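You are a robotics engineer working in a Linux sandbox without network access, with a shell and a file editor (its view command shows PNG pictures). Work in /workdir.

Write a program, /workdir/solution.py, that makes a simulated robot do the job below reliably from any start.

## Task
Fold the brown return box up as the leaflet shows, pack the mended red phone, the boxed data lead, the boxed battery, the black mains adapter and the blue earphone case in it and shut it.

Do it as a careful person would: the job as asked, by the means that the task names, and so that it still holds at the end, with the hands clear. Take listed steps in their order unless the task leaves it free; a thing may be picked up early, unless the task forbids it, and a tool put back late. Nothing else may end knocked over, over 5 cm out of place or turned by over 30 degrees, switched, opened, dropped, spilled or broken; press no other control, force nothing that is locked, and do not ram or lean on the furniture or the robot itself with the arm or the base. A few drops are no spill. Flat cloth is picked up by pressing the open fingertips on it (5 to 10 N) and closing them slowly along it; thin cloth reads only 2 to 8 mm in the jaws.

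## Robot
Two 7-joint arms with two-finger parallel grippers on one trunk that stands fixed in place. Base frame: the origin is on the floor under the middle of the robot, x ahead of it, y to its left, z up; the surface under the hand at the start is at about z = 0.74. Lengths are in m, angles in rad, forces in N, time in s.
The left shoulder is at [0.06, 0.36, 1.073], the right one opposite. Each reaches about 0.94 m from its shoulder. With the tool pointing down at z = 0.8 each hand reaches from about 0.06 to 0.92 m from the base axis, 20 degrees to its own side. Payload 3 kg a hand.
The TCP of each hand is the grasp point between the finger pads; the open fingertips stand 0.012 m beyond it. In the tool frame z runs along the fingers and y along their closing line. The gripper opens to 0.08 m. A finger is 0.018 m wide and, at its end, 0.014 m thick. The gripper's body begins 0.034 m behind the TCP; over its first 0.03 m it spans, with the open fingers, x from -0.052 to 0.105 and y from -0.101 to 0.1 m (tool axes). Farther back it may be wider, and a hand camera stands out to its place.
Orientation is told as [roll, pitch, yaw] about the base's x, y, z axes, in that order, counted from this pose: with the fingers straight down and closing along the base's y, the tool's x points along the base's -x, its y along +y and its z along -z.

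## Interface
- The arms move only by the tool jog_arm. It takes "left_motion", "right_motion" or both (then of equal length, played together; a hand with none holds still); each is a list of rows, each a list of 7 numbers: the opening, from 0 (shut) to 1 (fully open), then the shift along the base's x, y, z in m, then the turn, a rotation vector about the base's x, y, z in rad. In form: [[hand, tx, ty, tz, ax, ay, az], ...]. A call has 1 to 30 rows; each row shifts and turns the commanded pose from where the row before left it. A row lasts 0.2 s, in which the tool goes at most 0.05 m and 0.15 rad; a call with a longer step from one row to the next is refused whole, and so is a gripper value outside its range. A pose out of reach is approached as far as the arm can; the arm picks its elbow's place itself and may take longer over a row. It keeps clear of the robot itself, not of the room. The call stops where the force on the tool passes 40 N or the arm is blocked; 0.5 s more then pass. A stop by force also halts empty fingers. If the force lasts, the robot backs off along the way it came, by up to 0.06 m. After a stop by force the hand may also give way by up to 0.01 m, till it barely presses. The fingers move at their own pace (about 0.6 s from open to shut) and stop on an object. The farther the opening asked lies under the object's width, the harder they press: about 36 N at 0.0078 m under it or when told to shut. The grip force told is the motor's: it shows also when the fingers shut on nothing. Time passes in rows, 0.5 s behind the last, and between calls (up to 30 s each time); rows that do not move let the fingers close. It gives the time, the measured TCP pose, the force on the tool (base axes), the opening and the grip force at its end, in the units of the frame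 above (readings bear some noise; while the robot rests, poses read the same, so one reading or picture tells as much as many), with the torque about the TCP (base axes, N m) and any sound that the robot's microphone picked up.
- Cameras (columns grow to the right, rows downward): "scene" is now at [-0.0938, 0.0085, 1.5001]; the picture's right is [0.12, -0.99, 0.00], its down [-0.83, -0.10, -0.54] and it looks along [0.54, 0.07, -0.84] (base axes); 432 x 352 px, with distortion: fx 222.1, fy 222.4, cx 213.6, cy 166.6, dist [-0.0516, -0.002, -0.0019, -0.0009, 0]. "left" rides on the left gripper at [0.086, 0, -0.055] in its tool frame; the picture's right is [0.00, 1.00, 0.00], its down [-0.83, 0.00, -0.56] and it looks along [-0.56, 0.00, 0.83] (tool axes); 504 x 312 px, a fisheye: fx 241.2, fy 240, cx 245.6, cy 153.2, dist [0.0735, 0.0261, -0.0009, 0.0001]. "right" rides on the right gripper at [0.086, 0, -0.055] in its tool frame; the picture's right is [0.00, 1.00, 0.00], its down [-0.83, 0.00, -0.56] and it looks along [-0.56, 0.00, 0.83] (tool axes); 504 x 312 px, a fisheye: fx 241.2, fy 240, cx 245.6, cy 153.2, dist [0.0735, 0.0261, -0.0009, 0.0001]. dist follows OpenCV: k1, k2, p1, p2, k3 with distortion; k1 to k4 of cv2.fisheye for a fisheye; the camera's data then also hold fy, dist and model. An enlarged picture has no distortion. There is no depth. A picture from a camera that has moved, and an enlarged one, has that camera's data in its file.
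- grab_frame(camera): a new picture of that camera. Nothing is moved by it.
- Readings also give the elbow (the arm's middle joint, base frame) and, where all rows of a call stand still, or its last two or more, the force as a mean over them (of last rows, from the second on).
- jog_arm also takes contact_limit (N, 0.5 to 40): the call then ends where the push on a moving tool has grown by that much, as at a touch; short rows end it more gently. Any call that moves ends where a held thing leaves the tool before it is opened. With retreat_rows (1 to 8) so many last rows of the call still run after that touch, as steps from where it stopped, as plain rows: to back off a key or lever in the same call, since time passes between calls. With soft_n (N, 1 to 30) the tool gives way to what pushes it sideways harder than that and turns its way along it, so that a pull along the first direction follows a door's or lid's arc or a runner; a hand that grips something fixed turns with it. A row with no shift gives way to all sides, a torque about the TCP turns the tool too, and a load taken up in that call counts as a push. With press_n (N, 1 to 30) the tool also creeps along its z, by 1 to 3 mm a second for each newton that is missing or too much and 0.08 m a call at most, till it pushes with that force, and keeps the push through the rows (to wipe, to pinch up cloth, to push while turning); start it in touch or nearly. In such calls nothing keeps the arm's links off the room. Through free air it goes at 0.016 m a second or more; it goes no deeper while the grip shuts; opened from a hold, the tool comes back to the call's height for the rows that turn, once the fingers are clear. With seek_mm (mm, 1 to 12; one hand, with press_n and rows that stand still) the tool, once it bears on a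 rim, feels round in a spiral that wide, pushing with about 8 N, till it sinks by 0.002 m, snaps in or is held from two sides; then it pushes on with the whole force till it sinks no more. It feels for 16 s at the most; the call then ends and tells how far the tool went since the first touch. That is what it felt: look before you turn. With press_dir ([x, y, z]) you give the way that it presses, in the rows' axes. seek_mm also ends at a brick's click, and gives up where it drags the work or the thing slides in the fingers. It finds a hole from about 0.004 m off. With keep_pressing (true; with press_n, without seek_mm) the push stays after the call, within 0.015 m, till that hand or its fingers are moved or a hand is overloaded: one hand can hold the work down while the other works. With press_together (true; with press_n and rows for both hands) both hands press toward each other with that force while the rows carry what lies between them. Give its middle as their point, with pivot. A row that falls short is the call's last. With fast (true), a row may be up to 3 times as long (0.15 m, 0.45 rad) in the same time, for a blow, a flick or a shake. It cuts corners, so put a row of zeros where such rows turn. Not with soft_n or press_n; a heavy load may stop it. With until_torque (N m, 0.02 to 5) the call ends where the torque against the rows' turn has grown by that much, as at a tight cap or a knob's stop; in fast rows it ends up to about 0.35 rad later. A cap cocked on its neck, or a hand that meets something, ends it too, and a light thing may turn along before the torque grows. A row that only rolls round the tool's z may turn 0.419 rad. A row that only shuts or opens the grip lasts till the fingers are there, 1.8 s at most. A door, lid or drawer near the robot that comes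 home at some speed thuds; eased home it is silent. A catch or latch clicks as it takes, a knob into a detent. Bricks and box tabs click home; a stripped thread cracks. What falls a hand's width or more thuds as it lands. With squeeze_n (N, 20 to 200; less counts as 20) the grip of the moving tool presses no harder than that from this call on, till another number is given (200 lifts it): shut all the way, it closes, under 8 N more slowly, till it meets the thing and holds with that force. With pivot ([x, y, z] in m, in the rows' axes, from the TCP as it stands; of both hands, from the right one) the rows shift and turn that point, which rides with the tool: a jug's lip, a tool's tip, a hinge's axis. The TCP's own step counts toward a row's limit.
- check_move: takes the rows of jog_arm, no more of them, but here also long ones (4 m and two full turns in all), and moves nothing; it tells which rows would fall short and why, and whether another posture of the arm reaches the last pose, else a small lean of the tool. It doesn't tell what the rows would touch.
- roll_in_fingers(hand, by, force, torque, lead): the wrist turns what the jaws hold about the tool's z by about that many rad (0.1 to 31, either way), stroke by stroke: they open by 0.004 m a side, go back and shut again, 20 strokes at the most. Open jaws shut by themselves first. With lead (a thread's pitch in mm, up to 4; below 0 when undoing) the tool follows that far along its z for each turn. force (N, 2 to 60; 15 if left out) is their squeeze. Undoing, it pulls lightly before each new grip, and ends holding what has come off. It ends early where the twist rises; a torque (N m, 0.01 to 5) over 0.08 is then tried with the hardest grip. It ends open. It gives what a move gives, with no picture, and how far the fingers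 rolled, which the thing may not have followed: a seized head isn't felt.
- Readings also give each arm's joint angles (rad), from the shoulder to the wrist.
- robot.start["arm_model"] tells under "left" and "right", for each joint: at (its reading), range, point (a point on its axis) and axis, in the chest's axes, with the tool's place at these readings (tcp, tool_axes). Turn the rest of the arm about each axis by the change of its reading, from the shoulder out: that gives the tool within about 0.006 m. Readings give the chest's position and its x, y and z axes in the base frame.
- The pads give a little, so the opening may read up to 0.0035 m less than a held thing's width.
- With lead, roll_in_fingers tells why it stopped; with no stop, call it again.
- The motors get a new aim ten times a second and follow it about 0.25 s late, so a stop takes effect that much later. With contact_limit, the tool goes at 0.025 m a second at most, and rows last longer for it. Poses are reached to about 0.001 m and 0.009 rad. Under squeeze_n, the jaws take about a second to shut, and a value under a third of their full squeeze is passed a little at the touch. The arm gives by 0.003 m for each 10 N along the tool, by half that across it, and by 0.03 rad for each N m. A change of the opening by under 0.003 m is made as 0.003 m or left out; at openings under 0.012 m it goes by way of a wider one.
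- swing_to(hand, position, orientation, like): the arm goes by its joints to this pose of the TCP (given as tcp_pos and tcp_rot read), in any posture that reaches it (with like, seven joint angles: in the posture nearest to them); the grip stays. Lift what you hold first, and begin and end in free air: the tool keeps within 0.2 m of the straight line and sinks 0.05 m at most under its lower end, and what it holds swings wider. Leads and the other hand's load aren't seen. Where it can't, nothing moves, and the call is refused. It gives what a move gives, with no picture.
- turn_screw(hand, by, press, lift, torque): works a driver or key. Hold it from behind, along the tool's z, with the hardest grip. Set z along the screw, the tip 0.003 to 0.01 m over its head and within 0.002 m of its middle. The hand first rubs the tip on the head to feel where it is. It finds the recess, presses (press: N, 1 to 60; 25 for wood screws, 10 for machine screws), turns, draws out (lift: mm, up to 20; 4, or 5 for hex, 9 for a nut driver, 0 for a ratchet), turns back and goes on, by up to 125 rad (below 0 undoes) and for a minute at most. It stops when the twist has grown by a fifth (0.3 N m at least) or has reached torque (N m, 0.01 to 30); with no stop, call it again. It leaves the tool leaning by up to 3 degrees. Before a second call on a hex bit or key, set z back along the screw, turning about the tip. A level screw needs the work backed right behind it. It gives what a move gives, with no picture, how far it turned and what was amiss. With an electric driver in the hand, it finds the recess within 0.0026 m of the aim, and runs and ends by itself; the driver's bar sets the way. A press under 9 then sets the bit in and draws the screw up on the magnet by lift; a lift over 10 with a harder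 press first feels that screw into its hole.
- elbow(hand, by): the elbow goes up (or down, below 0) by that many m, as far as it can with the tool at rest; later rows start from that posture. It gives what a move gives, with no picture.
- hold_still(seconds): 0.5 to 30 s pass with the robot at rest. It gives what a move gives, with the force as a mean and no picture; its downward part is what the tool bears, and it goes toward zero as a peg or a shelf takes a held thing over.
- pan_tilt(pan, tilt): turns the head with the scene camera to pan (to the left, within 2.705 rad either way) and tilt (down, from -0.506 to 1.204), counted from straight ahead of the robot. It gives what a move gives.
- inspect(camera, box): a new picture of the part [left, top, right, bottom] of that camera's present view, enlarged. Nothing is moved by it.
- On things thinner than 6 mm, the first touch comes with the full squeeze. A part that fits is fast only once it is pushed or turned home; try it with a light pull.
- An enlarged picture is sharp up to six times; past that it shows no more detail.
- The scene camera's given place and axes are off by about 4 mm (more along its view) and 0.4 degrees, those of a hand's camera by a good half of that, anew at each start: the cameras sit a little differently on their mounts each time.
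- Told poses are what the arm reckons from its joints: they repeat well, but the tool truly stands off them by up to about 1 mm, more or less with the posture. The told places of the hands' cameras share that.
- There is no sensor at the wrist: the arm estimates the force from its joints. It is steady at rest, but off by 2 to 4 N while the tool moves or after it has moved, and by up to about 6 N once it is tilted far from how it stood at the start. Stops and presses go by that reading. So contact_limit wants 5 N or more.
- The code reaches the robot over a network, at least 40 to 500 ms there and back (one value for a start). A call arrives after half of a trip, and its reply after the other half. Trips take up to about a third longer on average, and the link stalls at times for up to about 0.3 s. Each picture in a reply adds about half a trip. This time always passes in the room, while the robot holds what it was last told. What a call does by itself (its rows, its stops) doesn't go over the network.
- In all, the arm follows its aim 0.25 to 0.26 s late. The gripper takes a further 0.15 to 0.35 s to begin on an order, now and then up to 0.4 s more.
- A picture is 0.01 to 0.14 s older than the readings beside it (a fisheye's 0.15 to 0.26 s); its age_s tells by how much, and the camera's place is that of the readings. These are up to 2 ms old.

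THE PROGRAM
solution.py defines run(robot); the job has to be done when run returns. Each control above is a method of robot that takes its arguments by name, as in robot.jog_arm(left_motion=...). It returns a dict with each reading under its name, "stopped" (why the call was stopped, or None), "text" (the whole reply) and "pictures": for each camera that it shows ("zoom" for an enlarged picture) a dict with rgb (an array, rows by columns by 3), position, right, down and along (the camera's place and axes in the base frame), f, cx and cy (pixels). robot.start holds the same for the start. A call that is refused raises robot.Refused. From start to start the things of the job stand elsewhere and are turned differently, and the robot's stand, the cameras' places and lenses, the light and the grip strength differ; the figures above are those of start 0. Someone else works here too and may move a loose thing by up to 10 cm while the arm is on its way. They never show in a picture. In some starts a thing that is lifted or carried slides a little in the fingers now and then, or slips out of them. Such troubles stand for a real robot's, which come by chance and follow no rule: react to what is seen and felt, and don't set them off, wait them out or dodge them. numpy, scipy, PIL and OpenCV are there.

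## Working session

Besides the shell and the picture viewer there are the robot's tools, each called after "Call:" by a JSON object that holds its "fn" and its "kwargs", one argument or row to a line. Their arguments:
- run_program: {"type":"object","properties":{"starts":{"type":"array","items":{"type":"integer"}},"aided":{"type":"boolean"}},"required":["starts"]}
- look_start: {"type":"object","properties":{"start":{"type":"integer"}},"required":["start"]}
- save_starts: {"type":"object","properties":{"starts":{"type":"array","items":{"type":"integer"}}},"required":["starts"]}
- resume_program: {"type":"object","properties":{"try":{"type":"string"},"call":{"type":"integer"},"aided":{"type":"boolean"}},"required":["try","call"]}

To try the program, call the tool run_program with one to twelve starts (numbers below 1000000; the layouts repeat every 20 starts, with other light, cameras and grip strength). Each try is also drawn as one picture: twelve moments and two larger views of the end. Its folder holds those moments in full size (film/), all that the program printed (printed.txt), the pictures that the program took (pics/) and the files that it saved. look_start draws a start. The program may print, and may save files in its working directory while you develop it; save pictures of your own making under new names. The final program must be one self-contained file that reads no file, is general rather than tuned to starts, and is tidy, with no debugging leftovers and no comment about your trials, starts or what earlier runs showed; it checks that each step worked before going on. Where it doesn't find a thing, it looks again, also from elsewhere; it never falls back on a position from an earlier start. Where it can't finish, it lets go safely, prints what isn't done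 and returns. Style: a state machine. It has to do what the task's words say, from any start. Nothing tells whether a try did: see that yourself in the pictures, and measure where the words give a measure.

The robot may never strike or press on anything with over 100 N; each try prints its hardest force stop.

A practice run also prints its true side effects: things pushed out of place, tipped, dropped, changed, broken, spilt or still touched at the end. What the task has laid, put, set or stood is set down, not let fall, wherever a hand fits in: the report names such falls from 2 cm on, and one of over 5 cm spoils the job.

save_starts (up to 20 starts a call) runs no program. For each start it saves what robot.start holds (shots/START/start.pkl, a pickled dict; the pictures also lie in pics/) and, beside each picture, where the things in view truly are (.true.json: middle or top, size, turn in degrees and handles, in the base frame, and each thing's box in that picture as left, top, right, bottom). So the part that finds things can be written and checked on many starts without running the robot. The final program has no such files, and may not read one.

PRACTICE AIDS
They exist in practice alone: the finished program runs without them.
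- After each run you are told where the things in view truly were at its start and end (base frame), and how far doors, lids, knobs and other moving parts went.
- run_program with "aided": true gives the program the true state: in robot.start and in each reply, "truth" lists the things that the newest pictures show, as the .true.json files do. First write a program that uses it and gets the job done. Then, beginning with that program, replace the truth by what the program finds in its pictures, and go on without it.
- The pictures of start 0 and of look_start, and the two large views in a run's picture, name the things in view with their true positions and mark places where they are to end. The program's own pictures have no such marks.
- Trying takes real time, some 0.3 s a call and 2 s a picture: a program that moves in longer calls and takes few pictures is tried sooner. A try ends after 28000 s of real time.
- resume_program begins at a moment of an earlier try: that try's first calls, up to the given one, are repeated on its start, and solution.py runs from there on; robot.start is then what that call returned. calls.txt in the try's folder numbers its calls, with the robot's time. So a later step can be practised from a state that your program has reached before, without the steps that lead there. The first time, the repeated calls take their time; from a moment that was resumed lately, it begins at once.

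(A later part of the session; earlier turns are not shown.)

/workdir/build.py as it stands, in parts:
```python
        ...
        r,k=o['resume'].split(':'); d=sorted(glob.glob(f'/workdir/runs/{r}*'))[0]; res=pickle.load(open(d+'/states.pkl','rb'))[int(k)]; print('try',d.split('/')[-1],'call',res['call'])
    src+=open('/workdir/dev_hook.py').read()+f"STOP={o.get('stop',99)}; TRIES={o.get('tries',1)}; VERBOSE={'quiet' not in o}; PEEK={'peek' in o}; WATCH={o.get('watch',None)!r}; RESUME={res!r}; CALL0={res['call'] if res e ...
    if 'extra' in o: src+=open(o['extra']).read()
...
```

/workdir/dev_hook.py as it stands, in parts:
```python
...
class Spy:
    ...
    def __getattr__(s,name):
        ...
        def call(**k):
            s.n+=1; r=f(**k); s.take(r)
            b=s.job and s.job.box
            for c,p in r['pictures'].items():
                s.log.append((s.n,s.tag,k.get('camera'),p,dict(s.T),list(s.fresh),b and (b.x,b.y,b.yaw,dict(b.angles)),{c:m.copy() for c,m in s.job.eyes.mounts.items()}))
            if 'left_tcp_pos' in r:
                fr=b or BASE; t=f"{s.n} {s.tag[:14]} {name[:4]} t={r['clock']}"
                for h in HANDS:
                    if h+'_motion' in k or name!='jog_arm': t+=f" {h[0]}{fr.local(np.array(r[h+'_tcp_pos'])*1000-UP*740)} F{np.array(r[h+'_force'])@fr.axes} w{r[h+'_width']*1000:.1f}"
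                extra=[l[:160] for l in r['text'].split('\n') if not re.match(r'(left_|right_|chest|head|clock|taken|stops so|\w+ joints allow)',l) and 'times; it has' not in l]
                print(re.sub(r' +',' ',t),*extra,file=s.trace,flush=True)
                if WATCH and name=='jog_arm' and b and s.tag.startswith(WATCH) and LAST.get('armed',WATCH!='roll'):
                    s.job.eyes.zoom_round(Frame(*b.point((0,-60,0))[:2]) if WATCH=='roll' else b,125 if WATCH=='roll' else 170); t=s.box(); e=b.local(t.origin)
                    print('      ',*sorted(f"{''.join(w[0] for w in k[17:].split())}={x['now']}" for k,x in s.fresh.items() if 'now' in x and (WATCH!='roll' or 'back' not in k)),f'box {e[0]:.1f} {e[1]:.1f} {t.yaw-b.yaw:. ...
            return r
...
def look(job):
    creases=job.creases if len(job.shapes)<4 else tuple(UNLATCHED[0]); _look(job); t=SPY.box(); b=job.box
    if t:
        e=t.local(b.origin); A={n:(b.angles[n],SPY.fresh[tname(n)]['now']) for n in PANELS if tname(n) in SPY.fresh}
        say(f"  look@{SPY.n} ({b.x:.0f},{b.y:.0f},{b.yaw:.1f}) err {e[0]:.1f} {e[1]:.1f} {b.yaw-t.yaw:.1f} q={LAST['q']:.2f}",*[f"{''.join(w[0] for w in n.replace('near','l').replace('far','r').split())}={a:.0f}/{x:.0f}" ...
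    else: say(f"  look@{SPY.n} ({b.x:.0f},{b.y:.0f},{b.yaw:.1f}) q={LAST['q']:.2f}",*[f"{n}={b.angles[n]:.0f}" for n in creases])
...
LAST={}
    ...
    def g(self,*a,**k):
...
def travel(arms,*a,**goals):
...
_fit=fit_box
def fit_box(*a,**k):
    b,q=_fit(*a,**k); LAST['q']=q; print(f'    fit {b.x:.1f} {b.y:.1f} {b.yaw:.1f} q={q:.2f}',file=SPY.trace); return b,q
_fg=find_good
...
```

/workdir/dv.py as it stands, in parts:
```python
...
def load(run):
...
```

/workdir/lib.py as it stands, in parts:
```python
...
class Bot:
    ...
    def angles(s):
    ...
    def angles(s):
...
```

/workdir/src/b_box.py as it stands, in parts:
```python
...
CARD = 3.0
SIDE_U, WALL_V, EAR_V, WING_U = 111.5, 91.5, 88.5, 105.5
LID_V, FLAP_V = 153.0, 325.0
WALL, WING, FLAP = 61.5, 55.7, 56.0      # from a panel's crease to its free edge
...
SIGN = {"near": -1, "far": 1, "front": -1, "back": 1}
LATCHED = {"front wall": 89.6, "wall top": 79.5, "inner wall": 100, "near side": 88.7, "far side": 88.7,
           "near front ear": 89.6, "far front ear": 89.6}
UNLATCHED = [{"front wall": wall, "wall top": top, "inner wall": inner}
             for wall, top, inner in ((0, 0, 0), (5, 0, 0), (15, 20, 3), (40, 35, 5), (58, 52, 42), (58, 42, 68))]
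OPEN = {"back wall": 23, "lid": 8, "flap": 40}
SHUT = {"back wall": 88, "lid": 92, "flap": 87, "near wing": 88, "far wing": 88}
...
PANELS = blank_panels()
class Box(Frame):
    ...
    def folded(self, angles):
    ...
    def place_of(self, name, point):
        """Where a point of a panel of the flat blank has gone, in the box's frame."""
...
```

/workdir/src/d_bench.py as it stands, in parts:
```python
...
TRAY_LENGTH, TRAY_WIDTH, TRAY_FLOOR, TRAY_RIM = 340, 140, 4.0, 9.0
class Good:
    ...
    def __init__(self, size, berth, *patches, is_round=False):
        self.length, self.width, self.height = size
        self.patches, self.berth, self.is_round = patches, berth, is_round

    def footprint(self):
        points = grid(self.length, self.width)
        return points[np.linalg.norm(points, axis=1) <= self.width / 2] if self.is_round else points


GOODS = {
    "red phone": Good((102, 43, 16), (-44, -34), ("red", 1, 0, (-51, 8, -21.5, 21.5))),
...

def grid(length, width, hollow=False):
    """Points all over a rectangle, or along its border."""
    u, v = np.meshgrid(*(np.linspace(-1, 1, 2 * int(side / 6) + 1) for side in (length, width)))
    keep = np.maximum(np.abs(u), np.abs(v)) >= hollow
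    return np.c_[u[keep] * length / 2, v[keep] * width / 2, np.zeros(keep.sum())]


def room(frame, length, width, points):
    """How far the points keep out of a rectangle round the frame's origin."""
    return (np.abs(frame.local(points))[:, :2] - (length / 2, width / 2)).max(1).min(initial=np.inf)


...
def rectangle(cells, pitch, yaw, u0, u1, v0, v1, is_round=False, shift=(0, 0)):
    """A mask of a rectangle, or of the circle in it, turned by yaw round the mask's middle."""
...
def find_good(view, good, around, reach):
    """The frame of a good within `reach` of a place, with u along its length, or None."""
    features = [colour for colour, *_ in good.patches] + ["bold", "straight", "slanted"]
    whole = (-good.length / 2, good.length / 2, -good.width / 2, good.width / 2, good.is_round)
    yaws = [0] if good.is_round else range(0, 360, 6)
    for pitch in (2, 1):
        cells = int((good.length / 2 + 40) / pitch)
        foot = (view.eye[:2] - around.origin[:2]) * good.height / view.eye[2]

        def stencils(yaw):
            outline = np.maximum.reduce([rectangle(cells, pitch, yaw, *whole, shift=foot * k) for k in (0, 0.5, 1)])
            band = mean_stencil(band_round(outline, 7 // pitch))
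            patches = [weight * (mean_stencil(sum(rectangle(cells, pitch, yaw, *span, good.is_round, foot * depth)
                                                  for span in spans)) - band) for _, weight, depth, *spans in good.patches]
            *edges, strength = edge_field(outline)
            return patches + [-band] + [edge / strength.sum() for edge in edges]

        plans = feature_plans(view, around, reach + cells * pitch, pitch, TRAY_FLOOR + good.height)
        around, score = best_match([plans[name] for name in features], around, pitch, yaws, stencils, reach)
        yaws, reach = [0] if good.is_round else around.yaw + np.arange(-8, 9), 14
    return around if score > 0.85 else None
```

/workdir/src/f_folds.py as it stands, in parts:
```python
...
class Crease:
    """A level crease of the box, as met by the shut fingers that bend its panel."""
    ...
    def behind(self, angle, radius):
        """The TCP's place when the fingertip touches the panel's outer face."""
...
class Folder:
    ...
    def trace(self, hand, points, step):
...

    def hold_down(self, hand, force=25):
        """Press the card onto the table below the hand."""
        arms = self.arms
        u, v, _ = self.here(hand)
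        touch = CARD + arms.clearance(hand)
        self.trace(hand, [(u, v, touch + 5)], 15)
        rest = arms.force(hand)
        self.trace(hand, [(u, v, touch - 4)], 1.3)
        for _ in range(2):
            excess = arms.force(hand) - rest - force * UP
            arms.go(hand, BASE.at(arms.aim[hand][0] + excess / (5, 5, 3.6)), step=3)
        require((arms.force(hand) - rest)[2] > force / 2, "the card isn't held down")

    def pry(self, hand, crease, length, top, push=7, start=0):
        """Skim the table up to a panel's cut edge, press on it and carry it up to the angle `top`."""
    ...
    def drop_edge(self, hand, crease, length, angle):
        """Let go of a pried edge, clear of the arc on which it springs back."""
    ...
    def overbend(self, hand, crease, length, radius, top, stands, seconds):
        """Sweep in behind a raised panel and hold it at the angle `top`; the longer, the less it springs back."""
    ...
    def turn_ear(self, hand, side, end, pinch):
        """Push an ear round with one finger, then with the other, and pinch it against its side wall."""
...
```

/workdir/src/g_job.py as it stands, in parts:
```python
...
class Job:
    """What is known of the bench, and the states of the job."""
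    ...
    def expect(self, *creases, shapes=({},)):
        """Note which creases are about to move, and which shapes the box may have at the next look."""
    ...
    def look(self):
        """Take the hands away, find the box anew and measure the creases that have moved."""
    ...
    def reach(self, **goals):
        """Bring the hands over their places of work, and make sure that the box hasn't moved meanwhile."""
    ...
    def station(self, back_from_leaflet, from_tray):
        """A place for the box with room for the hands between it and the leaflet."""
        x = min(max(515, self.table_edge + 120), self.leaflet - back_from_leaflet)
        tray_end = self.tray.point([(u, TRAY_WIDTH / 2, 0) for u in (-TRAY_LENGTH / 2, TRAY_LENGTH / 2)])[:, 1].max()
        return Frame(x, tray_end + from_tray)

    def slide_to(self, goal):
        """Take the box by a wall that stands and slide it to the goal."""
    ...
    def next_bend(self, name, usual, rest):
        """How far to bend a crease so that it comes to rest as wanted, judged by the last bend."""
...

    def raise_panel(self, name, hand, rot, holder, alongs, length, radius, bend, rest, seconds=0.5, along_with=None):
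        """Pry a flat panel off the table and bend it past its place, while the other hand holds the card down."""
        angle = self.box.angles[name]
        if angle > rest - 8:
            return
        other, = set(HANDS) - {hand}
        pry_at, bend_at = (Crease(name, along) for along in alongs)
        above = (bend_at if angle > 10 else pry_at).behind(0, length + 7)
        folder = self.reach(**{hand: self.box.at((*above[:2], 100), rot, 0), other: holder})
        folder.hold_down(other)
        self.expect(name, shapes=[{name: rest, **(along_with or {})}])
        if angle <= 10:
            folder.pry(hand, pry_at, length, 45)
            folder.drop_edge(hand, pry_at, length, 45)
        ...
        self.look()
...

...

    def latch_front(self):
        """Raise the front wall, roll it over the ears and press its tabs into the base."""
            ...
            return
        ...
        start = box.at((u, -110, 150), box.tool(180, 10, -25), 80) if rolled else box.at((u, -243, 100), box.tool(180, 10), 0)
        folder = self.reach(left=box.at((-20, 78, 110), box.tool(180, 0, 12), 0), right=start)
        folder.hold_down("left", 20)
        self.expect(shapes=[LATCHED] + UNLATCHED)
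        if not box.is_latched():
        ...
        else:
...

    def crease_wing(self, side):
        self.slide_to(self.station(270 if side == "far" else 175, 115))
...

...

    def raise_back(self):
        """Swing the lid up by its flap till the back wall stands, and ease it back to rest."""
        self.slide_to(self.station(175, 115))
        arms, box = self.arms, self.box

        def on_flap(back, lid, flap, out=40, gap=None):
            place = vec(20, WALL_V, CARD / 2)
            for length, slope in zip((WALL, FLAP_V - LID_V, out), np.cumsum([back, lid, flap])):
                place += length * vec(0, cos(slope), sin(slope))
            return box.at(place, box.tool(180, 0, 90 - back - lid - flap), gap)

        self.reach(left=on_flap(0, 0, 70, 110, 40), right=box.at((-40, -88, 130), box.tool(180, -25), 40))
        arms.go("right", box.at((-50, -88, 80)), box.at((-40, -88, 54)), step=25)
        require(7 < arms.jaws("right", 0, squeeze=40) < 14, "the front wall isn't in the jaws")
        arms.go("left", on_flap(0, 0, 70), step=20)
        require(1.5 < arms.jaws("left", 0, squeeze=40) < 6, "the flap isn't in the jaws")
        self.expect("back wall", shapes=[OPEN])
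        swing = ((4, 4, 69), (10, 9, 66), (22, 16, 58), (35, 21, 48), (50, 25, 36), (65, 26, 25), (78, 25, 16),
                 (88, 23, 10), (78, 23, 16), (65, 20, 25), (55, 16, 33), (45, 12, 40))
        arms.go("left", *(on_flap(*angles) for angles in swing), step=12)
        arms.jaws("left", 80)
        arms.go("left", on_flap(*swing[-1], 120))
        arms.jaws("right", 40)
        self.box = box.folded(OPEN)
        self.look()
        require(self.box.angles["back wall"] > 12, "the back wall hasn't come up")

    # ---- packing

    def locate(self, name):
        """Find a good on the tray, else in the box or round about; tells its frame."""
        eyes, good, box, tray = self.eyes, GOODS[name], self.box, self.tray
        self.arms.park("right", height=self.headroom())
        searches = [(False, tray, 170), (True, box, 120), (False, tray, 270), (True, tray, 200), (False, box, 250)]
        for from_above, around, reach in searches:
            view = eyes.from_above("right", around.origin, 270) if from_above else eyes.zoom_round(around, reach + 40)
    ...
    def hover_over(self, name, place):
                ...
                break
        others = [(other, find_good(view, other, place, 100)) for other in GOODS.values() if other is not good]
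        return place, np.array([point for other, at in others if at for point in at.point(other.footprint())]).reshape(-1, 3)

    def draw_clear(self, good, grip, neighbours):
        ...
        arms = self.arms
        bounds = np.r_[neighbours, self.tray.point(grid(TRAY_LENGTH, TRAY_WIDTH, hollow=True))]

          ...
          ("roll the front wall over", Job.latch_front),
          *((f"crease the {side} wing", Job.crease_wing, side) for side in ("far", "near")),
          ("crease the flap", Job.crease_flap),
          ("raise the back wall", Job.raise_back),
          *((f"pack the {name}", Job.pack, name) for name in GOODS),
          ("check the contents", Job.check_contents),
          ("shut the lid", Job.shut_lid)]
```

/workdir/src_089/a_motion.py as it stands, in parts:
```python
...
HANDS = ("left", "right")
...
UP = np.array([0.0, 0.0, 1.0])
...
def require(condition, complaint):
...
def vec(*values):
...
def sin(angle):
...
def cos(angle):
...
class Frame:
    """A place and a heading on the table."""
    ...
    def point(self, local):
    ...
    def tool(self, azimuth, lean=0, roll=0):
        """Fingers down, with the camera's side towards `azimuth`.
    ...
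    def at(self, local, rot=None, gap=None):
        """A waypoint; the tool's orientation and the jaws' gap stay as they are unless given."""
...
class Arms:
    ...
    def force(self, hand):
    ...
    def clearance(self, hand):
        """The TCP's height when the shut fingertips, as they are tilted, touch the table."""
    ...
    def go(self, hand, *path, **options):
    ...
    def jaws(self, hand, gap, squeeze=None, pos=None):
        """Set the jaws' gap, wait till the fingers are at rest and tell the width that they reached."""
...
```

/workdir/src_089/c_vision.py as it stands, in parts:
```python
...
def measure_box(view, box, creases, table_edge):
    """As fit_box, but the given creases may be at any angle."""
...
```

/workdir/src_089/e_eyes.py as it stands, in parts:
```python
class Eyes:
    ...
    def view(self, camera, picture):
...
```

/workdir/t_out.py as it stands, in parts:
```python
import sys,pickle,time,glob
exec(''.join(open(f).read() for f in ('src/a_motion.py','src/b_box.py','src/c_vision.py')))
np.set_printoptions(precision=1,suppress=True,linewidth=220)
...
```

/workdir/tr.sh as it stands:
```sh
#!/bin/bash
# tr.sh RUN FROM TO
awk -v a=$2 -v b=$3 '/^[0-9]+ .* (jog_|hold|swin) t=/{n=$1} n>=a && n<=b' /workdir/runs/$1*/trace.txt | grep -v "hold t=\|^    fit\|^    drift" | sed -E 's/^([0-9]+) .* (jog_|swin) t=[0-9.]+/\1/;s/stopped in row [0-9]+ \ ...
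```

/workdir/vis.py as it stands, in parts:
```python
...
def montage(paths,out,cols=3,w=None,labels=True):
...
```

Call:
{"fn": "resume_program", "kwargs": {
  "try": "089_start13",
  "call": 452,
  "aided": true
}}

```text
start 13: the program ran to its end; ended at 1090 s after 79 calls; force stops 0; side effects: none; picture: runs/092_start13/film.png
truly, at the start (base frame, m): brown return box middle [0.446, 0.193, 0.741], turned -4.0 degrees; mended red phone middle [0.376, -0.143, 0.752], turned -90.0 degrees; brown return box inside top [0.446, 0.194, 0.743], turned -4.0 degrees; boxed data lead middle [0.451, -0.125, 0.752], turned -90.0 degrees; boxed battery middle [0.525, -0.163, 0.752], turned -90.0 degrees; black mains adapter middle [0.596, -0.119, 0.754], turned -90.0 degrees; blue earphone case middle [0.646, -0.181, 0.753], turned -90.0 degrees; black charging lead middle [0.617, -0.384, 0.742]; brown return box right side middle [0.588, 0.183, 0.741], turned to 0.0 degrees (shut 90.0, open 0.0); brown return box back wall middle [0.455, 0.315, 0.741], turned to -0.0 degrees (shut 90.0, open 0.0); white charging lead middle [0.617, -0.26, 0.742]; brown return box front wall middle [0.438, 0.071, 0.741], turned to -0.0 degrees (shut 90.0, open 0.0); round pin plug middle [0.72, -0.358, 0.744], turned -90.0 degrees; wide plug middle [0.717, -0.286, 0.744], turned -90.0 degrees; wide plug middle [0.717, -0.41, 0.744], turned -90.0 degrees; brown return box right back ear middle [0.596, 0.3, 0.741], turned to 0.0 degrees (shut 90.0, open 0.0)
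truly, at the end (base frame, m): brown return box middle [0.514, 0.036, 0.741], turned 1.0 degrees; mended red phone middle [0.473, 0.0, 0.751], turned 1.0 degrees; brown return box inside top [0.514, 0.038, 0.743], turned 1.0 degrees; boxed data lead middle [0.571, 0.002, 0.751], turned -178.0 degrees; boxed battery middle [0.451, 0.076, 0.751], turned 0.0 degrees; black mains adapter middle [0.517, 0.076, 0.753], turned -179.0 degrees; blue earphone case middle [0.646, -0.181, 0.753], turned -90.0 degrees; brown return box right back ear middle [0.595, 0.124, 0.773], turned to 93.6 degrees (shut 90.0, open 0.0); brown return box back wall middle [0.512, 0.156, 0.754], turned to 23.5 degrees (shut 90.0, open 0.0); brown return box left back ear middle [0.43, 0.124, 0.772], turned to 89.1 degrees (shut 90.0, open 0.0); brown return box right side middle [0.626, 0.038, 0.772], turned to 88.9 degrees (shut 90.0, open 0.0); brown return box wall top middle [0.515, -0.052, 0.803], turned to 82.3 degrees (shut 90.0, open 0.0); brown return box inner wall middle [0.515, -0.048, 0.773], turned to 97.0 degrees (shut 90.0, open 0.0); brown return box left side middle [0.402, 0.034, 0.772], turned to 89.6 degrees (shut 90.0, open 0.0); brown return box front wall middle [0.515, -0.056, 0.772], turned to 89.6 degrees (shut 90.0, open 0.0); brown return box right front ear middle [0.598, -0.051, 0.773], turned to 89.6 degrees (shut 90.0, open 0.0)
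truly, parts that move: brown return box right side turns from 90 (shut) to 0 (open) degrees: 0 at the start, 0 to 148.4 on the way, 88.9 at the end; brown return box back wall turns from 90 (shut) to 0 (open) degrees: -0 at the start, -0.8 to 23.5 on the way, 23.5 at the end; brown return box front wall turns from 90 (shut) to 0 (open) degrees: -0 at the start, -0 to 90.5 on the way, 89.6 at the end; brown return box right back ear turns from 90 (shut) to 0 (open) degrees: 0 at the start, -34.4 to 172 on the way, 93.6 at the end; brown return box lid flap turns from 90 (shut) to 0 (open) degrees: -0 at the start, -0 to 124.5 on the way, 39.3 at the end; brown return box lid turns from 90 (shut) to 0 (open) degrees: 0 at the start, -0.1 to 29.5 on the way, 9.8 at the end; brown return box left lid wing turns from 90 (shut) to 0 (open) degrees: 0 at the start, 0 to 169.2 on the way, 94.1 at the end; brown return box right lid wing turns from 90 (shut) to 0 (open) degrees: 0 at the start, 0 to 165.7 on the way, 92.6 at the end
  look@457 (515,37,1.0) err 0.7 0.8 0.0 q=0.87
14 pack the battery @457
15 pack the mains adapter @498
end state 16/19 calls 531 clock 1089.1 real 110
```

```bash
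cd /workdir; ./tr.sh 092 452 485 130
```

```text
458 r[-74.2 -476. 270.1] F[-0.9 -0.5 0.7] w50.0
    good@459 battery scene (array([526.9, -164.2]), 269) (array([525., -163.,  752.]), -90.0, 0)
460 r[8.5 -200.7 129.3] F[-0.4 -2. 2.] w61.9
461 r[8.7 -201.3 111.] F[-2.3 -0.7 1.9] w61.9
    good@463 battery right (array([525.9, -161.2]), 270) (array([525., -163.,  752.]), -90.0, 0)
    good@463 red phone right None (array([473.,   0., 751.]), 1.0, 0)
    good@463 data lead right None (array([571.,   2., 751.]), -178.0, 0)
    good@463 mains adapter right (array([578.9, -137.2]), 270) (array([580., -145.,  754.]), -91.0, 0)
    good@463 earphone case right None (array([646., -181.,  753.]), -90.0, 0)
464 r[7.7 -198. 36.9] F[-2.5 -0.7 1.] w34.0
465 r[7.4 -198.2 34.3] F[-1.9 -1.3 2.] w8.0
466 r[7.5 -198. 32.2] F[-1.9 -1.7 3.3] w8.0
467 r[7.6 -198. 32.1] F[-4.4 -2.7 10.4] w7.8
468 r[4.9 -212.2 32.1] F[-0.3 3.2 7.] w8.0
469 r[2.9 -214.1 49.5] F[-2.3 -1.9 0.6] w8.0
470 r[3.5 -214.3 130.3] F[-2.6 -1.8 -0.1] w62.4
471 r[2.9 -213.6 109.9] F[-0.8 -1.3 1.8] w62.4
    good@473 battery right (array([523.8, -175.7]), 271) (array([523., -177.,  752.]), -90.0, 0)
    good@473 red phone right None (array([473.,   0., 751.]), 1.0, 0)
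    good@473 data lead right None (array([571.,   2., 751.]), -178.0, 0)
    good@473 mains adapter right (array([578.8, -136.7]), 270) (array([580., -145.,  754.]), -91.0, 0)
    good@473 earphone case right None (array([646., -181.,  753.]), -90.0, 0)
474 r[5.4 -212.1 36.5] F[-1.5 -1.1 1.6] w62.4
475 r[5.3 -212.4 34.2] F[-1.6 -0.6 1.5] w62.4
476 r[5.5 -212.3 31.9] F[-2.3 -0.7 1.2] w62.4
477 r[5.5 -212.4 29.3] F[-1.6 -1.2 1.4] w62.4
478 r[5.6 -212.6 27.6] F[-1.2 -1.2 2.6] w62.4
479 r[5.9 -213. 25.9] F[-1.1 -2.7 5.1] w62.4
480 r[4.8 -212. 22.3] F[-1.6 -1. 1.5] w62.4
481 r[5.1 -212. 19.7] F[-1.1 -1.1 0.] w62.4
482 r[5.4 -211.7 17.6] F[-0.9 -1.3 1.2] w62.4
483 r[5.4 -211.8 17.7] F[-1. -1.3 1.1] w62.4
484 r[5.4 -211.8 17.7] F[-0.9 -1.3 1.1] w45.6
```

```bash
cd /workdir; ./py <<'E'
L=load('091'); ks=sorted(L); ims=[]
b=[x.box for x in L.values() if x.box][1]
for n in (235,263,279):
    s=L[n]; print(n,{k[17:]:s.T[k]['now'] for k in s.fresh if 'wall' in k})
    for a in [LATCHED]+UNLATCHED:
        f,q=measure_box(s.view,b.folded(a),(),350); g,r=measure_box(s.view,b.folded(a),('front wall',),350)
        print('  ',round(q,2),[round(f.angles[k]) for k in UNLATCHED[0]],'| scan',round(r,2),[round(g.angles[k]) for k in UNLATCHED[0]])
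    ims.append(s.view.picture['rgb'])
montage(ims,'v/m.png',3)
E
```

```text
235 {}
   0.72 [90, 80, 100] | scan 0.71 [0, 79, 100]
   0.89 [0, 0, 0] | scan 0.97 [5, 0, 0]
   0.97 [5, 0, 0] | scan 0.97 [5, 0, 0]
   0.92 [5, 14, -2] | scan 0.91 [-2, 16, -1]
   0.78 [39, 35, 5] | scan 0.86 [-6, 28, -2]
   0.78 [59, 53, 43] | scan 0.77 [0, 52, 42]
   0.79 [58, 43, 69] | scan 0.75 [-2, 42, 68]
263 {}
   0.72 [90, 80, 100] | scan 0.71 [0, 79, 100]
   0.8 [0, 0, 0] | scan 0.85 [20, 0, 0]
   0.83 [9, 0, 0] | scan 0.84 [20, 0, 0]
   0.98 [10, 19, 3] | scan 0.99 [9, 20, 3]
   0.77 [39, 35, 5] | scan 0.92 [0, 32, 2]
   0.76 [59, 53, 43] | scan 0.78 [0, 52, 42]
   0.76 [58, 43, 69] | scan 0.76 [2, 42, 68]
279 {}
   0.72 [90, 80, 100] | scan 0.82 [25, 80, 100]
   0.77 [0, 0, 0] | scan 0.87 [49, 0, 0]
   0.77 [6, 0, 0] | scan 0.87 [49, 0, 0]
   0.79 [21, 20, 3] | scan 0.98 [32, 23, 6]
   0.91 [30, 33, 4] | scan 0.99 [27, 33, 3]
   0.78 [58, 53, 43] | scan 0.78 [25, 51, 42]
   0.77 [58, 43, 69] | scan 0.73 [12, 42, 68]
```

View /workdir/v/m.png

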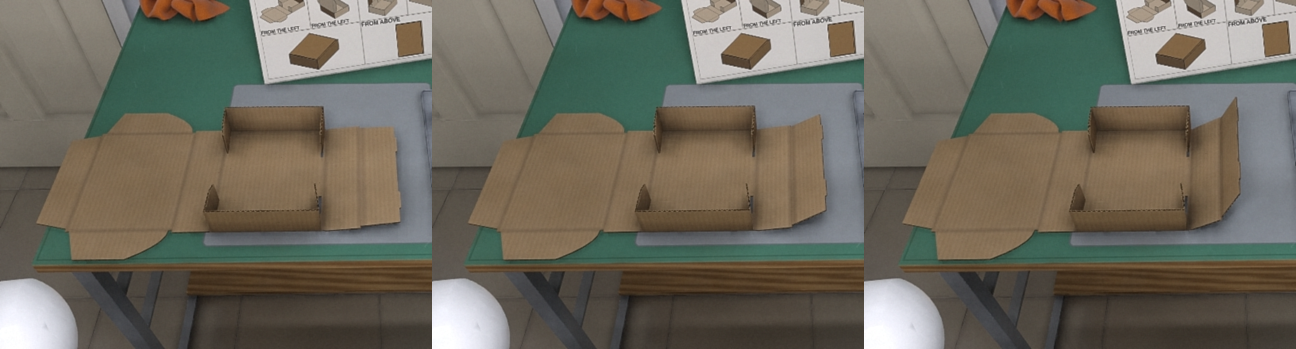

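```bash
cd /workdir; ls runs | head -12; ls runs/00[1-3]*/pics | head -40; ls v | head -40
```

```text
002_start0
003_start0
004_start0
005_start0
006_start0
007_start0
008_start0
009_start0
010_start0
011_start0
012_start0
013_start0
runs/002_start0/pics:
000_left.json
000_left.png
000_right.json
000_right.png
000_scene.json
000_scene.png
004_zoom.json
004_zoom.png
005_zoom.json
005_zoom.png
006_zoom.json
006_zoom.png
007_zoom.json
007_zoom.png
008_zoom.json
008_zoom.png
009_zoom.json
009_zoom.png
010_zoom.json
010_zoom.png
011_zoom.json
011_zoom.png
014_left.json
014_left.png
016_left.json
016_left.png

runs/003_start0/pics:
000_left.json
000_left.png
000_right.json
000_right.png
000_scene.json
000_scene.png
002_scene.json
002_scene.png
004_zoom.json
004_zoom.png
005_zoom.json
R.pkl
a.png
arm.py
blank.png
c2.py
chain.py
leaf.png
m.png
o.png
ortho.png
s0.png
scenes0.png
scenes1.png
```

View /workdir/v/leaf.png

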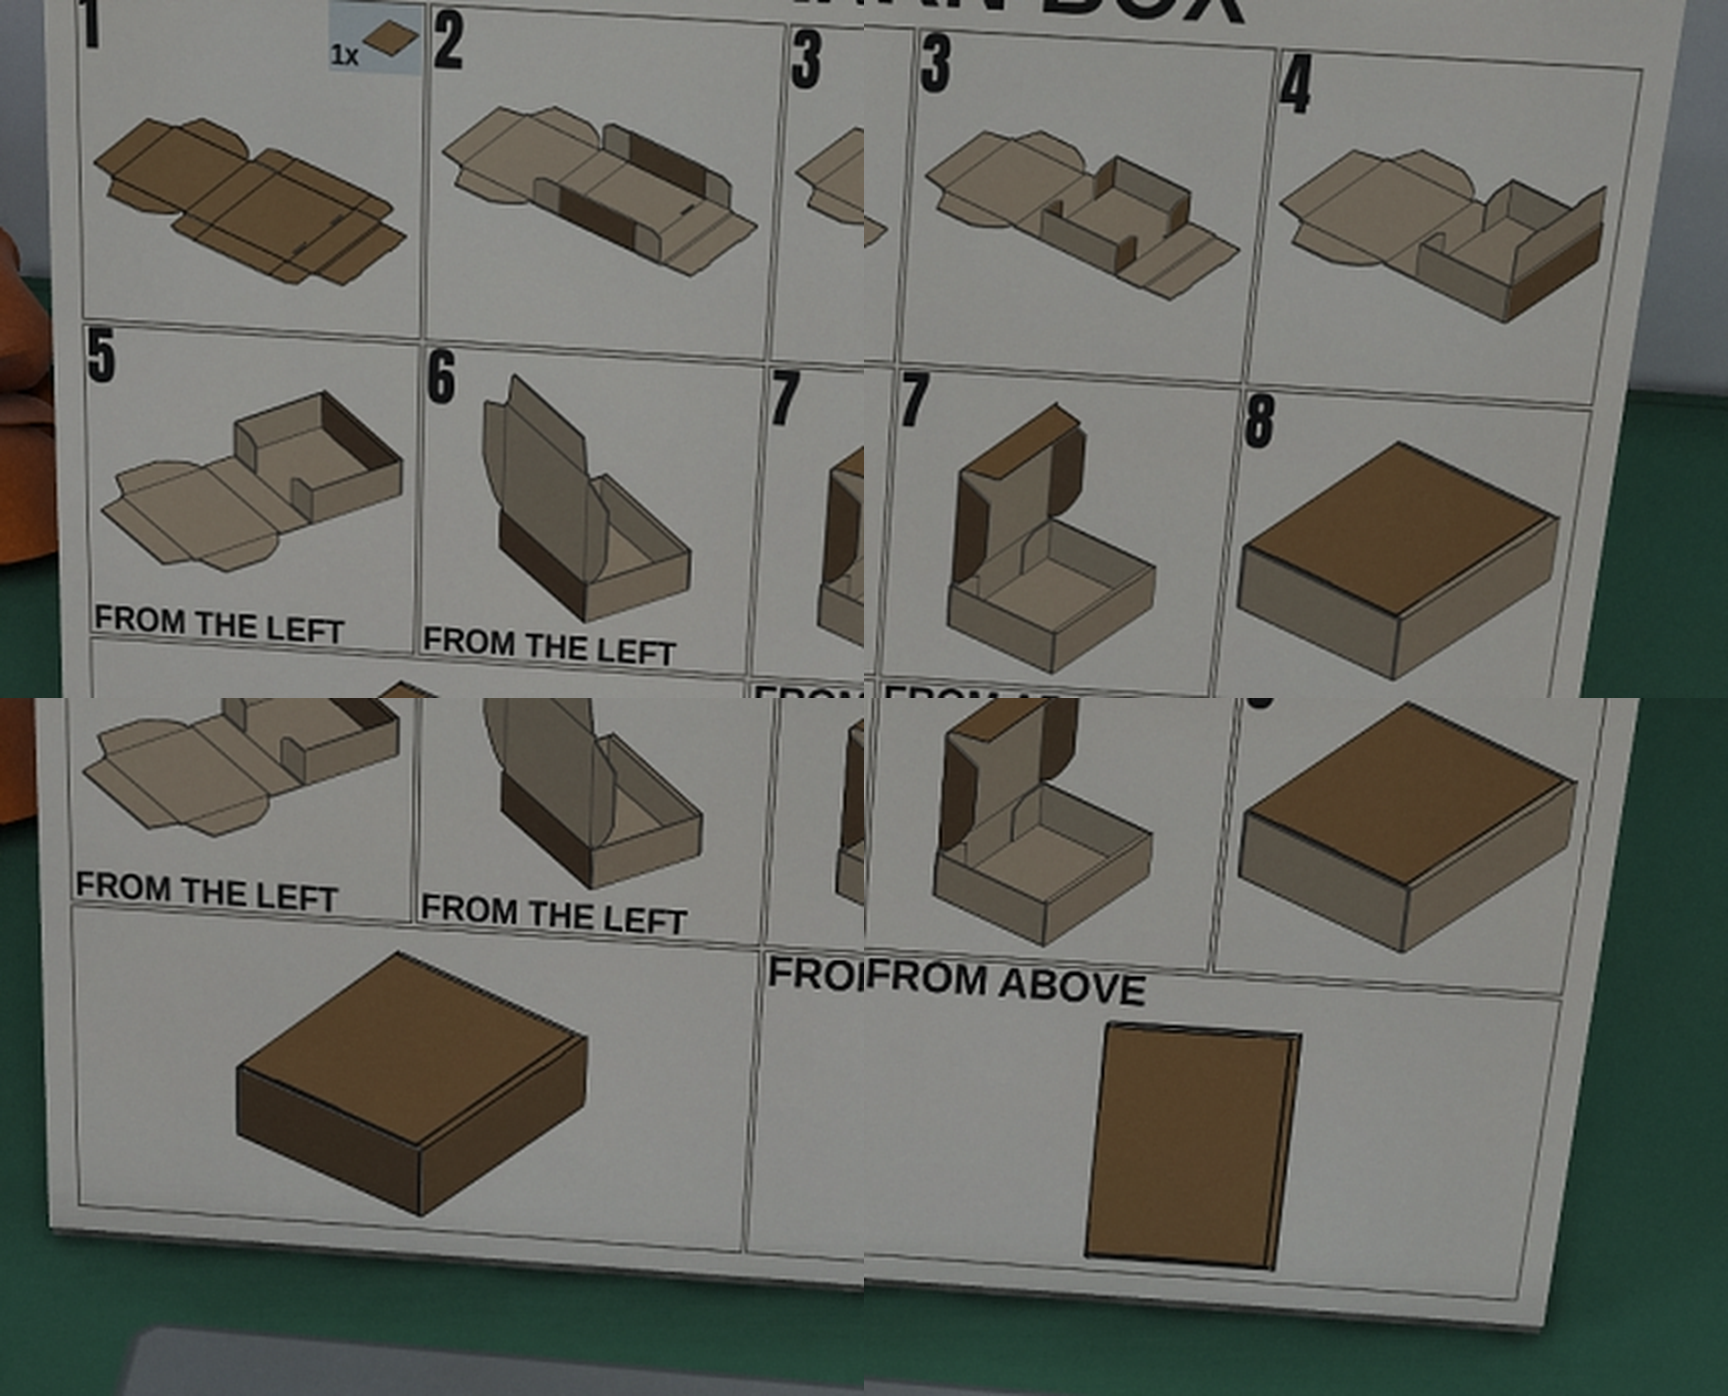

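```bash
cd /workdir; cp -r src src_092; python3 - <<'E'
p='src/d_bench.py'; s=open(p).read()
old=s[s.index('    def footprint'):s.index('GOODS = {')]
new='''    def footprint(self):
        points = np.concatenate([grid(*span) for span in [self.span] + self.patches[-1][3:]])
        return points[np.linalg.norm(points, axis=1) <= self.width / 2] if self.is_round else points


'''
new=new.replace("[self.span] + self.patches[-1][3:]","(self.span, *self.patches[-1][3:])")
s=s.replace(old,new)
s=s.replace('''        self.patches, self.berth, self.is_round = patches, berth, is_round
''','''        self.span = -self.length / 2, self.length / 2, -self.width / 2, self.width / 2
        self.patches, self.berth, self.is_round = patches, berth, is_round
''')
old=s[s.index('def grid('):s.index('def room(')]
new='''def grid(u0, u1, v0, v1):
    """Points all over a rectangle."""
    return np.array([(u, v, 0) for u in np.linspace(u0, u1, int((u1 - u0) / 3) + 1)
                     for v in np.linspace(v0, v1, int((v1 - v0) / 3) + 1)])


def tray_rim(tray):
    points = grid(-TRAY_LENGTH / 2, TRAY_LENGTH / 2, -TRAY_WIDTH / 2, TRAY_WIDTH / 2)
    return tray.point(points[(np.abs(points[:, :2]) == (TRAY_LENGTH / 2, TRAY_WIDTH / 2)).any(1)])


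'''
s=s.replace(old,new)
s=s.replace('''    whole = (-good.length / 2, good.length / 2, -good.width / 2, good.width / 2, good.is_round)
''','')
s=s.replace('''rectangle(cells, pitch, yaw, *whole, shift=foot * k) for k in (0, 0.5, 1)])''','''rectangle(cells, pitch, yaw, *good.span, good.is_round, foot * depth)
                                         for depth in (0, 0.5, 1)])''')
open(p,'w').write(s)

p='src/b_box.py'; s=open(p).read()
s=s.replace('OPEN = {"back wall": 23, "lid": 8, "flap": 40}','OPEN = {"back wall": 23, "lid": 8, "flap": 25}')
s+='''
    def spot(self, u, v):
        """As place_of, for a point on the upper face of the base or the lid."""
        return self.place_of("lid" if v > LID_V else "base", (u, v, CARD))
'''
open(p,'w').write(s)

p='src/f_folds.py'; s=open(p).read()
old=s[s.index('    def hold_down'):s.index('        rest = arms.force(hand)\n        self.trace(hand, [(u, v, touch - 4)]')]
new='''    def hold_down(self, hand, u, v, force=25):
        """Press a spot of the base or the lid onto the table."""
        arms = self.arms
        touch = CARD + arms.clearance(hand)
        self.trace(hand, [self.box.spot(u, v) + (touch + 2) * UP, (u, v, touch + 5)], 15)
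'''
s=s.replace(old,new)
s+='''
    def on_flap(self, back, lid, flap, out=40, gap=None):
        """The waypoint at which the jaws lie along the flap, `out` from its crease, with the creases at these angles."""
        place = vec(20, WALL_V, CARD / 2)
        for length, slope in zip((WALL, FLAP_V - LID_V, out), np.cumsum([back, lid, flap])):
            place += length * vec(0, cos(slope), sin(slope))
        return self.box.at(place, self.box.tool(180, 0, 90 - back - lid - flap), gap)

    def take_flap(self, hand):
        """Scoop the flap's raised edge up with the outer finger, and shut the jaws on the flap."""
        grip, rot, gap = self.on_flap(0, 0, 70, gap=64)
        scoop = [(grip + self.box.axes @ (0, v, z), rot, gap)
                 for v, z in ((28, 50), (28, 10), (24, -10), (14, -10), (11, -2), (5, 7), (-2, 8), (0, 0))]
        self.arms.go(hand, *scoop[:2], step=20)
        self.arms.go(hand, *scoop[2:], step=5)
        require(1.5 < self.arms.jaws(hand, 0, squeeze=40) < 6, "the flap isn't in the jaws")

    def swing_lid(self, hand):
        """Swing the lid up by its flap till the back wall stands, ease it back and let go."""
        swing = ((4, 4, 69), (10, 9, 66), (22, 16, 58), (35, 21, 48), (50, 25, 36), (65, 26, 25), (78, 25, 16),
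                 (88, 23, 10), (78, 23, 16), (65, 20, 25), (55, 16, 33), (45, 12, 40))
        self.arms.go(hand, *(self.on_flap(*angles) for angles in swing), step=12)
        self.arms.jaws(hand, 80)
        self.arms.go(hand, self.on_flap(*swing[-1], 120))
'''
open(p,'w').write(s)

p='src/g_job.py'; s=open(p).read()
s=s.replace('''        tray_end = self.tray.point([(u, TRAY_WIDTH / 2, 0) for u in (-TRAY_LENGTH / 2, TRAY_LENGTH / 2)])[:, 1].max()
        return Frame(x, tray_end + from_tray)''','''        return Frame(x, tray_rim(self.tray)[:, 1].max() + from_tray)''')
s=s.replace("self.tray.point(grid(TRAY_LENGTH, TRAY_WIDTH, hollow=True))","tray_rim(self.tray)")
s=s.replace("find_good(view, other, place, 100)","find_good(view, other, place, 130)")
old=s[s.index('    def raise_panel'):s.index('    def latch_front')]
new='''    def set_to_work(self, hand, start, spot, rot, gap=0, force=25):
        """Bring a hand to the start of its stroke, and hold the card down at a spot with the other."""
        other, = set(HANDS) - {hand}
        folder = self.reach(**{hand: start, other: self.box.at(self.box.spot(*spot) + 105 * UP, rot, gap)})
        folder.hold_down(other, *spot, force)
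        return folder

    def over_edge(self, crease, length, rot):
        """A waypoint well above the place of a flat panel's edge."""
        return self.box.at((*crease.behind(0, length + 7)[:2], 100 + self.box.spot(0, FLAP_V)[2]), rot, 0)

    def raise_panel(self, name, hand, rot, hold, alongs, length, radius, bend, rest, seconds=0.5):
        """Pry a panel off the table and bend it past its place, while the other hand holds the card down."""
        angle = self.box.angles[name]
        if angle > rest - 8:
            return
        pry_at, bend_at = (Crease(name, along) for along in alongs)
        folder = self.set_to_work(hand, self.over_edge(bend_at if angle > 10 else pry_at, length, rot), *hold)
        if PANELS[name].parent == "lid":
            self.expect("back wall", name, shapes=[{name: rest}])
        else:
            self.expect(name, shapes=[{name: rest, **{ear: -15 for ear in PANELS if PANELS[ear].parent == name}}])
        if angle <= 10:
            folder.pry(hand, pry_at, length, 45)
            folder.drop_edge(hand, pry_at, length, 45)
        folder.overbend(hand, bend_at, length, radius, self.next_bend(name, bend, rest), angle > 45, seconds)
        self.look()
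        require(self.box.angles[name] > rest - 8, f"the {name} doesn't stand")

    def raise_side(self, side):
        if side == "near":
            hold = (40, 75), self.box.tool(180, 20, 8)
            self.raise_panel("near side", "right", self.box.tool(-90, -10), hold, (-20, -70), WALL, 48, 155, 87, 60)
        else:
            self.slide_to(self.station(285, 240))
            hold = (-50, -75), self.box.tool(0)
            self.raise_panel("far side", "left", self.box.tool(90), hold, (20, 75), WALL, 48, 156, 87, 60)

    def fold_ear(self, side, end):
        name = f"{side} {end} ear"
        if self.box.angles[name] > 78:
            return
        self.slide_to(self.station(285, 240) if side == "far" else self.station(160, 275))
        box, s, e = self.box, SIGN[side], SIGN[end]
        hand = "left" if end == "back" else "right"
        start = box.at((s * (SIDE_U + 4), e * (EAR_V + 50), 110), box.tool(90 * e, 0, 4 * s * e), 64)
        folder = self.set_to_work(hand, start, (10, -120 * e), box.tool(90 - 90 * e, 15, 5 - 5 * e))
        self.expect(name, shapes=[{name: 87}])
        folder.turn_ear(hand, side, end, 7 if name in self.bends else 8.8)
        self.bends[name] = 170
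        self.look()
        require(self.box.angles[name] > 78, f"the {name} isn't turned in")

'''
s=s.replace(old,new)
s=s.replace('''        folder = self.reach(left=box.at((-20, 78, 110), box.tool(180, 0, 12), 0), right=start)
        folder.hold_down("left", 20)
''','''        folder = self.set_to_work("right", start, (-20, 78), box.tool(180, 0, 12), force=20)
''')
old=s[s.index('    def crease_wing'):s.index('    # ---- packing')]
new='''    def raise_back(self):
        """Take the lid by its flap and swing it up till the back wall stands, while the right hand holds the box."""
        self.slide_to(self.station(270, 115))
        arms, box, crease = self.arms, self.box, Crease("flap", 20)
        folder = self.set_to_work("left", self.over_edge(crease, FLAP, box.tool(180)), (0, 176), box.tool(-90, -12), 40)
        self.expect("back wall", "flap", shapes=[OPEN, {"flap": 15}])
        if box.angles["flap"] <= 10:
            folder.pry("left", crease, FLAP + 1, 50)
            folder.drop_edge("left", crease, FLAP + 1, 50)
        folder.take_flap("left")
        arms.travel(right=box.at((-40, -88, 130), box.tool(180, -25), 40))
        arms.go("right", box.at((-50, -88, 80)), box.at((-40, -88, 54)), step=25)
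        require(7 < arms.jaws("right", 0, squeeze=40) < 14, "the front wall isn't in the jaws")
        folder.swing_lid("left")
        arms.jaws("right", 40)
        self.box = box.folded(OPEN)
        self.look()
        require(self.box.angles["back wall"] > 12, "the back wall hasn't come up")

    def fold_wing(self, side):
        self.slide_to(self.station(270 if side == "far" else 175, 115))
        box = self.box
        if side == "near":
            hold = (28, 312), box.tool(180, 20, 8)
            self.raise_panel("near wing", "right", box.tool(-90, -10), hold, (235, 218), WING, 43, 168, 87)
        else:
            hold = (-70, 200), box.tool(0, 20)
            self.raise_panel("far wing", "left", box.tool(90), hold, (275, 285), WING, 43, 168, 87)

    def fold_flap(self):
        self.slide_to(self.station(175, 115))
        hold = (0, 176), self.box.tool(-90, -12), 40
        self.raise_panel("flap", "left", self.box.tool(180), hold, (35, 35), FLAP + 1, 43, 124, 58)

'''
s=s.replace(old,new)
s=s.replace('''          *((f"crease the {side} wing", Job.crease_wing, side) for side in ("far", "near")),
          ("crease the flap", Job.crease_flap),
          ("raise the back wall", Job.raise_back),
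''','''          ("raise the back wall", Job.raise_back),
          *((f"fold the {side} wing", Job.fold_wing, side) for side in ("far", "near")),
          ("fold the flap", Job.fold_flap),
''')
open(p,'w').write(s)
E
python3 - <<'E'
s=open('/workdir/dev_hook.py').read()
s=s.replace("b.point((0,-60,0))[:2]) if WATCH=='roll' else b,125 if WATCH=='roll' else 170)","b.point((0,-60,0))[:2]) if WATCH=='roll' else b if WATCH=='shut' else Frame(*b.point((0,270,0))[:2]),125 if WATCH=='roll' else 170)")
s=s.replace('''    b,q=_fit(*a,**k); LAST['q']=q;''','''    b,q=_fit(*a,**k); LAST['q']=q; LAST[id(b)]=q;''').replace("{LAST['q']:.2f}","{LAST.get(id(b),0):.2f}")
s=s.replace("if n in creases or abs(a-x)>5]","if n in creases or abs(a-x)>5 or (n=='lid' and x>2)]")
open('/workdir/dev_hook.py','w').write(s)
E
./build.py dev tries=1 stop=12 resume=089_start0:8 watch=raise
```

```text
try 089_start0 call 261
```

Call:
{"fn": "resume_program", "kwargs": {
  "try": "089_start0",
  "call": 261,
  "aided": true
}}

```text
start 0: the program ran to its end; ended at 597 s after 39 calls; force stops 1, the hardest at 40 N; side effects: return box lid is still touched; picture: runs/093_start0/film.png
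truly, at the start (base frame, m): brown return box middle [0.434, 0.16, 0.741], turned 3.0 degrees; mended red phone middle [0.329, -0.192, 0.752], turned -90.0 degrees; brown return box inside top [0.434, 0.162, 0.743], turned 3.0 degrees; boxed data lead middle [0.404, -0.174, 0.752], turned -90.0 degrees; boxed battery middle [0.478, -0.212, 0.752], turned -90.0 degrees; black mains adapter middle [0.549, -0.168, 0.754], turned -90.0 degrees; blue earphone case middle [0.599, -0.23, 0.753], turned -90.0 degrees; box leaflet middle [0.789, 0.08, 0.873], turned -89.0 degrees; grey goods tray middle [0.461, -0.192, 0.744], turned -90.0 degrees; white charging lead middle [0.567, -0.31, 0.742]; brown return box right side middle [0.576, 0.167, 0.741], turned to 0.0 degrees (shut 90.0, open 0.0); black charging lead middle [0.567, -0.434, 0.742]; brown return box right front ear middle [0.581, 0.049, 0.741], turned to -0.0 degrees (shut 90.0, open 0.0); small flat plug middle [0.666, -0.284, 0.744], turned -90.0 degrees; wide plug middle [0.667, -0.336, 0.744], turned -90.0 degrees; brown return box right back ear middle [0.57, 0.284, 0.741], turned to 0.0 degrees (shut 90.0, open 0.0)
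truly, at the end (base frame, m): brown return box middle [0.421, -0.013, 0.742], turned 0.0 degrees; mended red phone middle [0.329, -0.192, 0.752], turned -90.0 degrees; brown return box inside top [0.421, -0.011, 0.743], turned 0.0 degrees; boxed data lead middle [0.404, -0.174, 0.752], turned -90.0 degrees; boxed battery middle [0.478, -0.212, 0.752], turned -90.0 degrees; black mains adapter middle [0.549, -0.168, 0.754], turned -90.0 degrees; blue earphone case middle [0.599, -0.23, 0.753], turned -90.0 degrees; brown return box lid flap middle [0.422, 0.339, 0.742], turned to 0.0 degrees (shut 90.0, open 0.0); brown return box back wall middle [0.421, 0.11, 0.742], turned to -0.0 degrees (shut 90.0, open 0.0); brown return box lid middle [0.421, 0.227, 0.741], turned to 0.0 degrees (shut 90.0, open 0.0); brown return box left back ear middle [0.339, 0.073, 0.772], turned to 94.6 degrees (shut 90.0, open 0.0); brown return box right back ear middle [0.504, 0.073, 0.773], turned to 94.3 degrees (shut 90.0, open 0.0); brown return box left lid wing middle [0.291, 0.231, 0.742], turned to 0.1 degrees (shut 90.0, open 0.0); brown return box right lid wing middle [0.552, 0.23, 0.742], turned to 0.0 degrees (shut 90.0, open 0.0); brown return box left side middle [0.309, -0.013, 0.772], turned to 89.7 degrees (shut 90.0, open 0.0); brown return box right side middle [0.533, -0.013, 0.772], turned to 88.9 degrees (shut 90.0, open 0.0)
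truly, parts that move: brown return box right side turns from 90 (shut) to 0 (open) degrees: 0 at the start, 0 to 147 on the way, 88.9 at the end; brown return box right front ear turns from 90 (shut) to 0 (open) degrees: -0 at the start, -27.9 to 170 on the way, 89.6 at the end; brown return box right back ear turns from 90 (shut) to 0 (open) degrees: 0 at the start, -27.9 to 172 on the way, 94.3 at the end; brown return box lid flap turns from 90 (shut) to 0 (open) degrees: -0 at the start, -0 to -0 on the way, 0 at the end; brown return box lid turns from 90 (shut) to 0 (open) degrees: 0 at the start, 0 to 0.1 on the way, 0 at the end; brown return box right lid wing turns from 90 (shut) to 0 (open) degrees: 0 at the start, 0 to 0 on the way, 0 at the end; brown return box left lid wing turns from 90 (shut) to 0 (open) degrees: 0 at the start, 0 to 0.1 on the way, 0.1 at the end; brown return box back wall turns from 90 (shut) to 0 (open) degrees: -0 at the start, -0.7 to 0.7 on the way, -0 at the end
  look@265 (515,146,0.1) err 0.1 -1.0 0.2 q=0.98
8 raise the back wall @265
  look@282 (421,-14,0.1) err 0.3 -1.2 0.3 q=0.91
!! 8 raise the back wall @299: stopped in row 6 (left hand): the force on the tool passed its limit at 40 N (the readings are from after the stop); the commanded pose is now the mea
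   q [-0.07, 0.365, -0.002, 2.719, -0.002, 0.058, -0.068] [0.627, 0.759, 0.307, 1.962, -0.234, 0.295, -0.518]
   {'lbe': 94.6, 'rbe': 94.3, 'ls': 89.7, 'rs': 88.9}
end state 8/19 calls 300 clock 596.6 real 46
```

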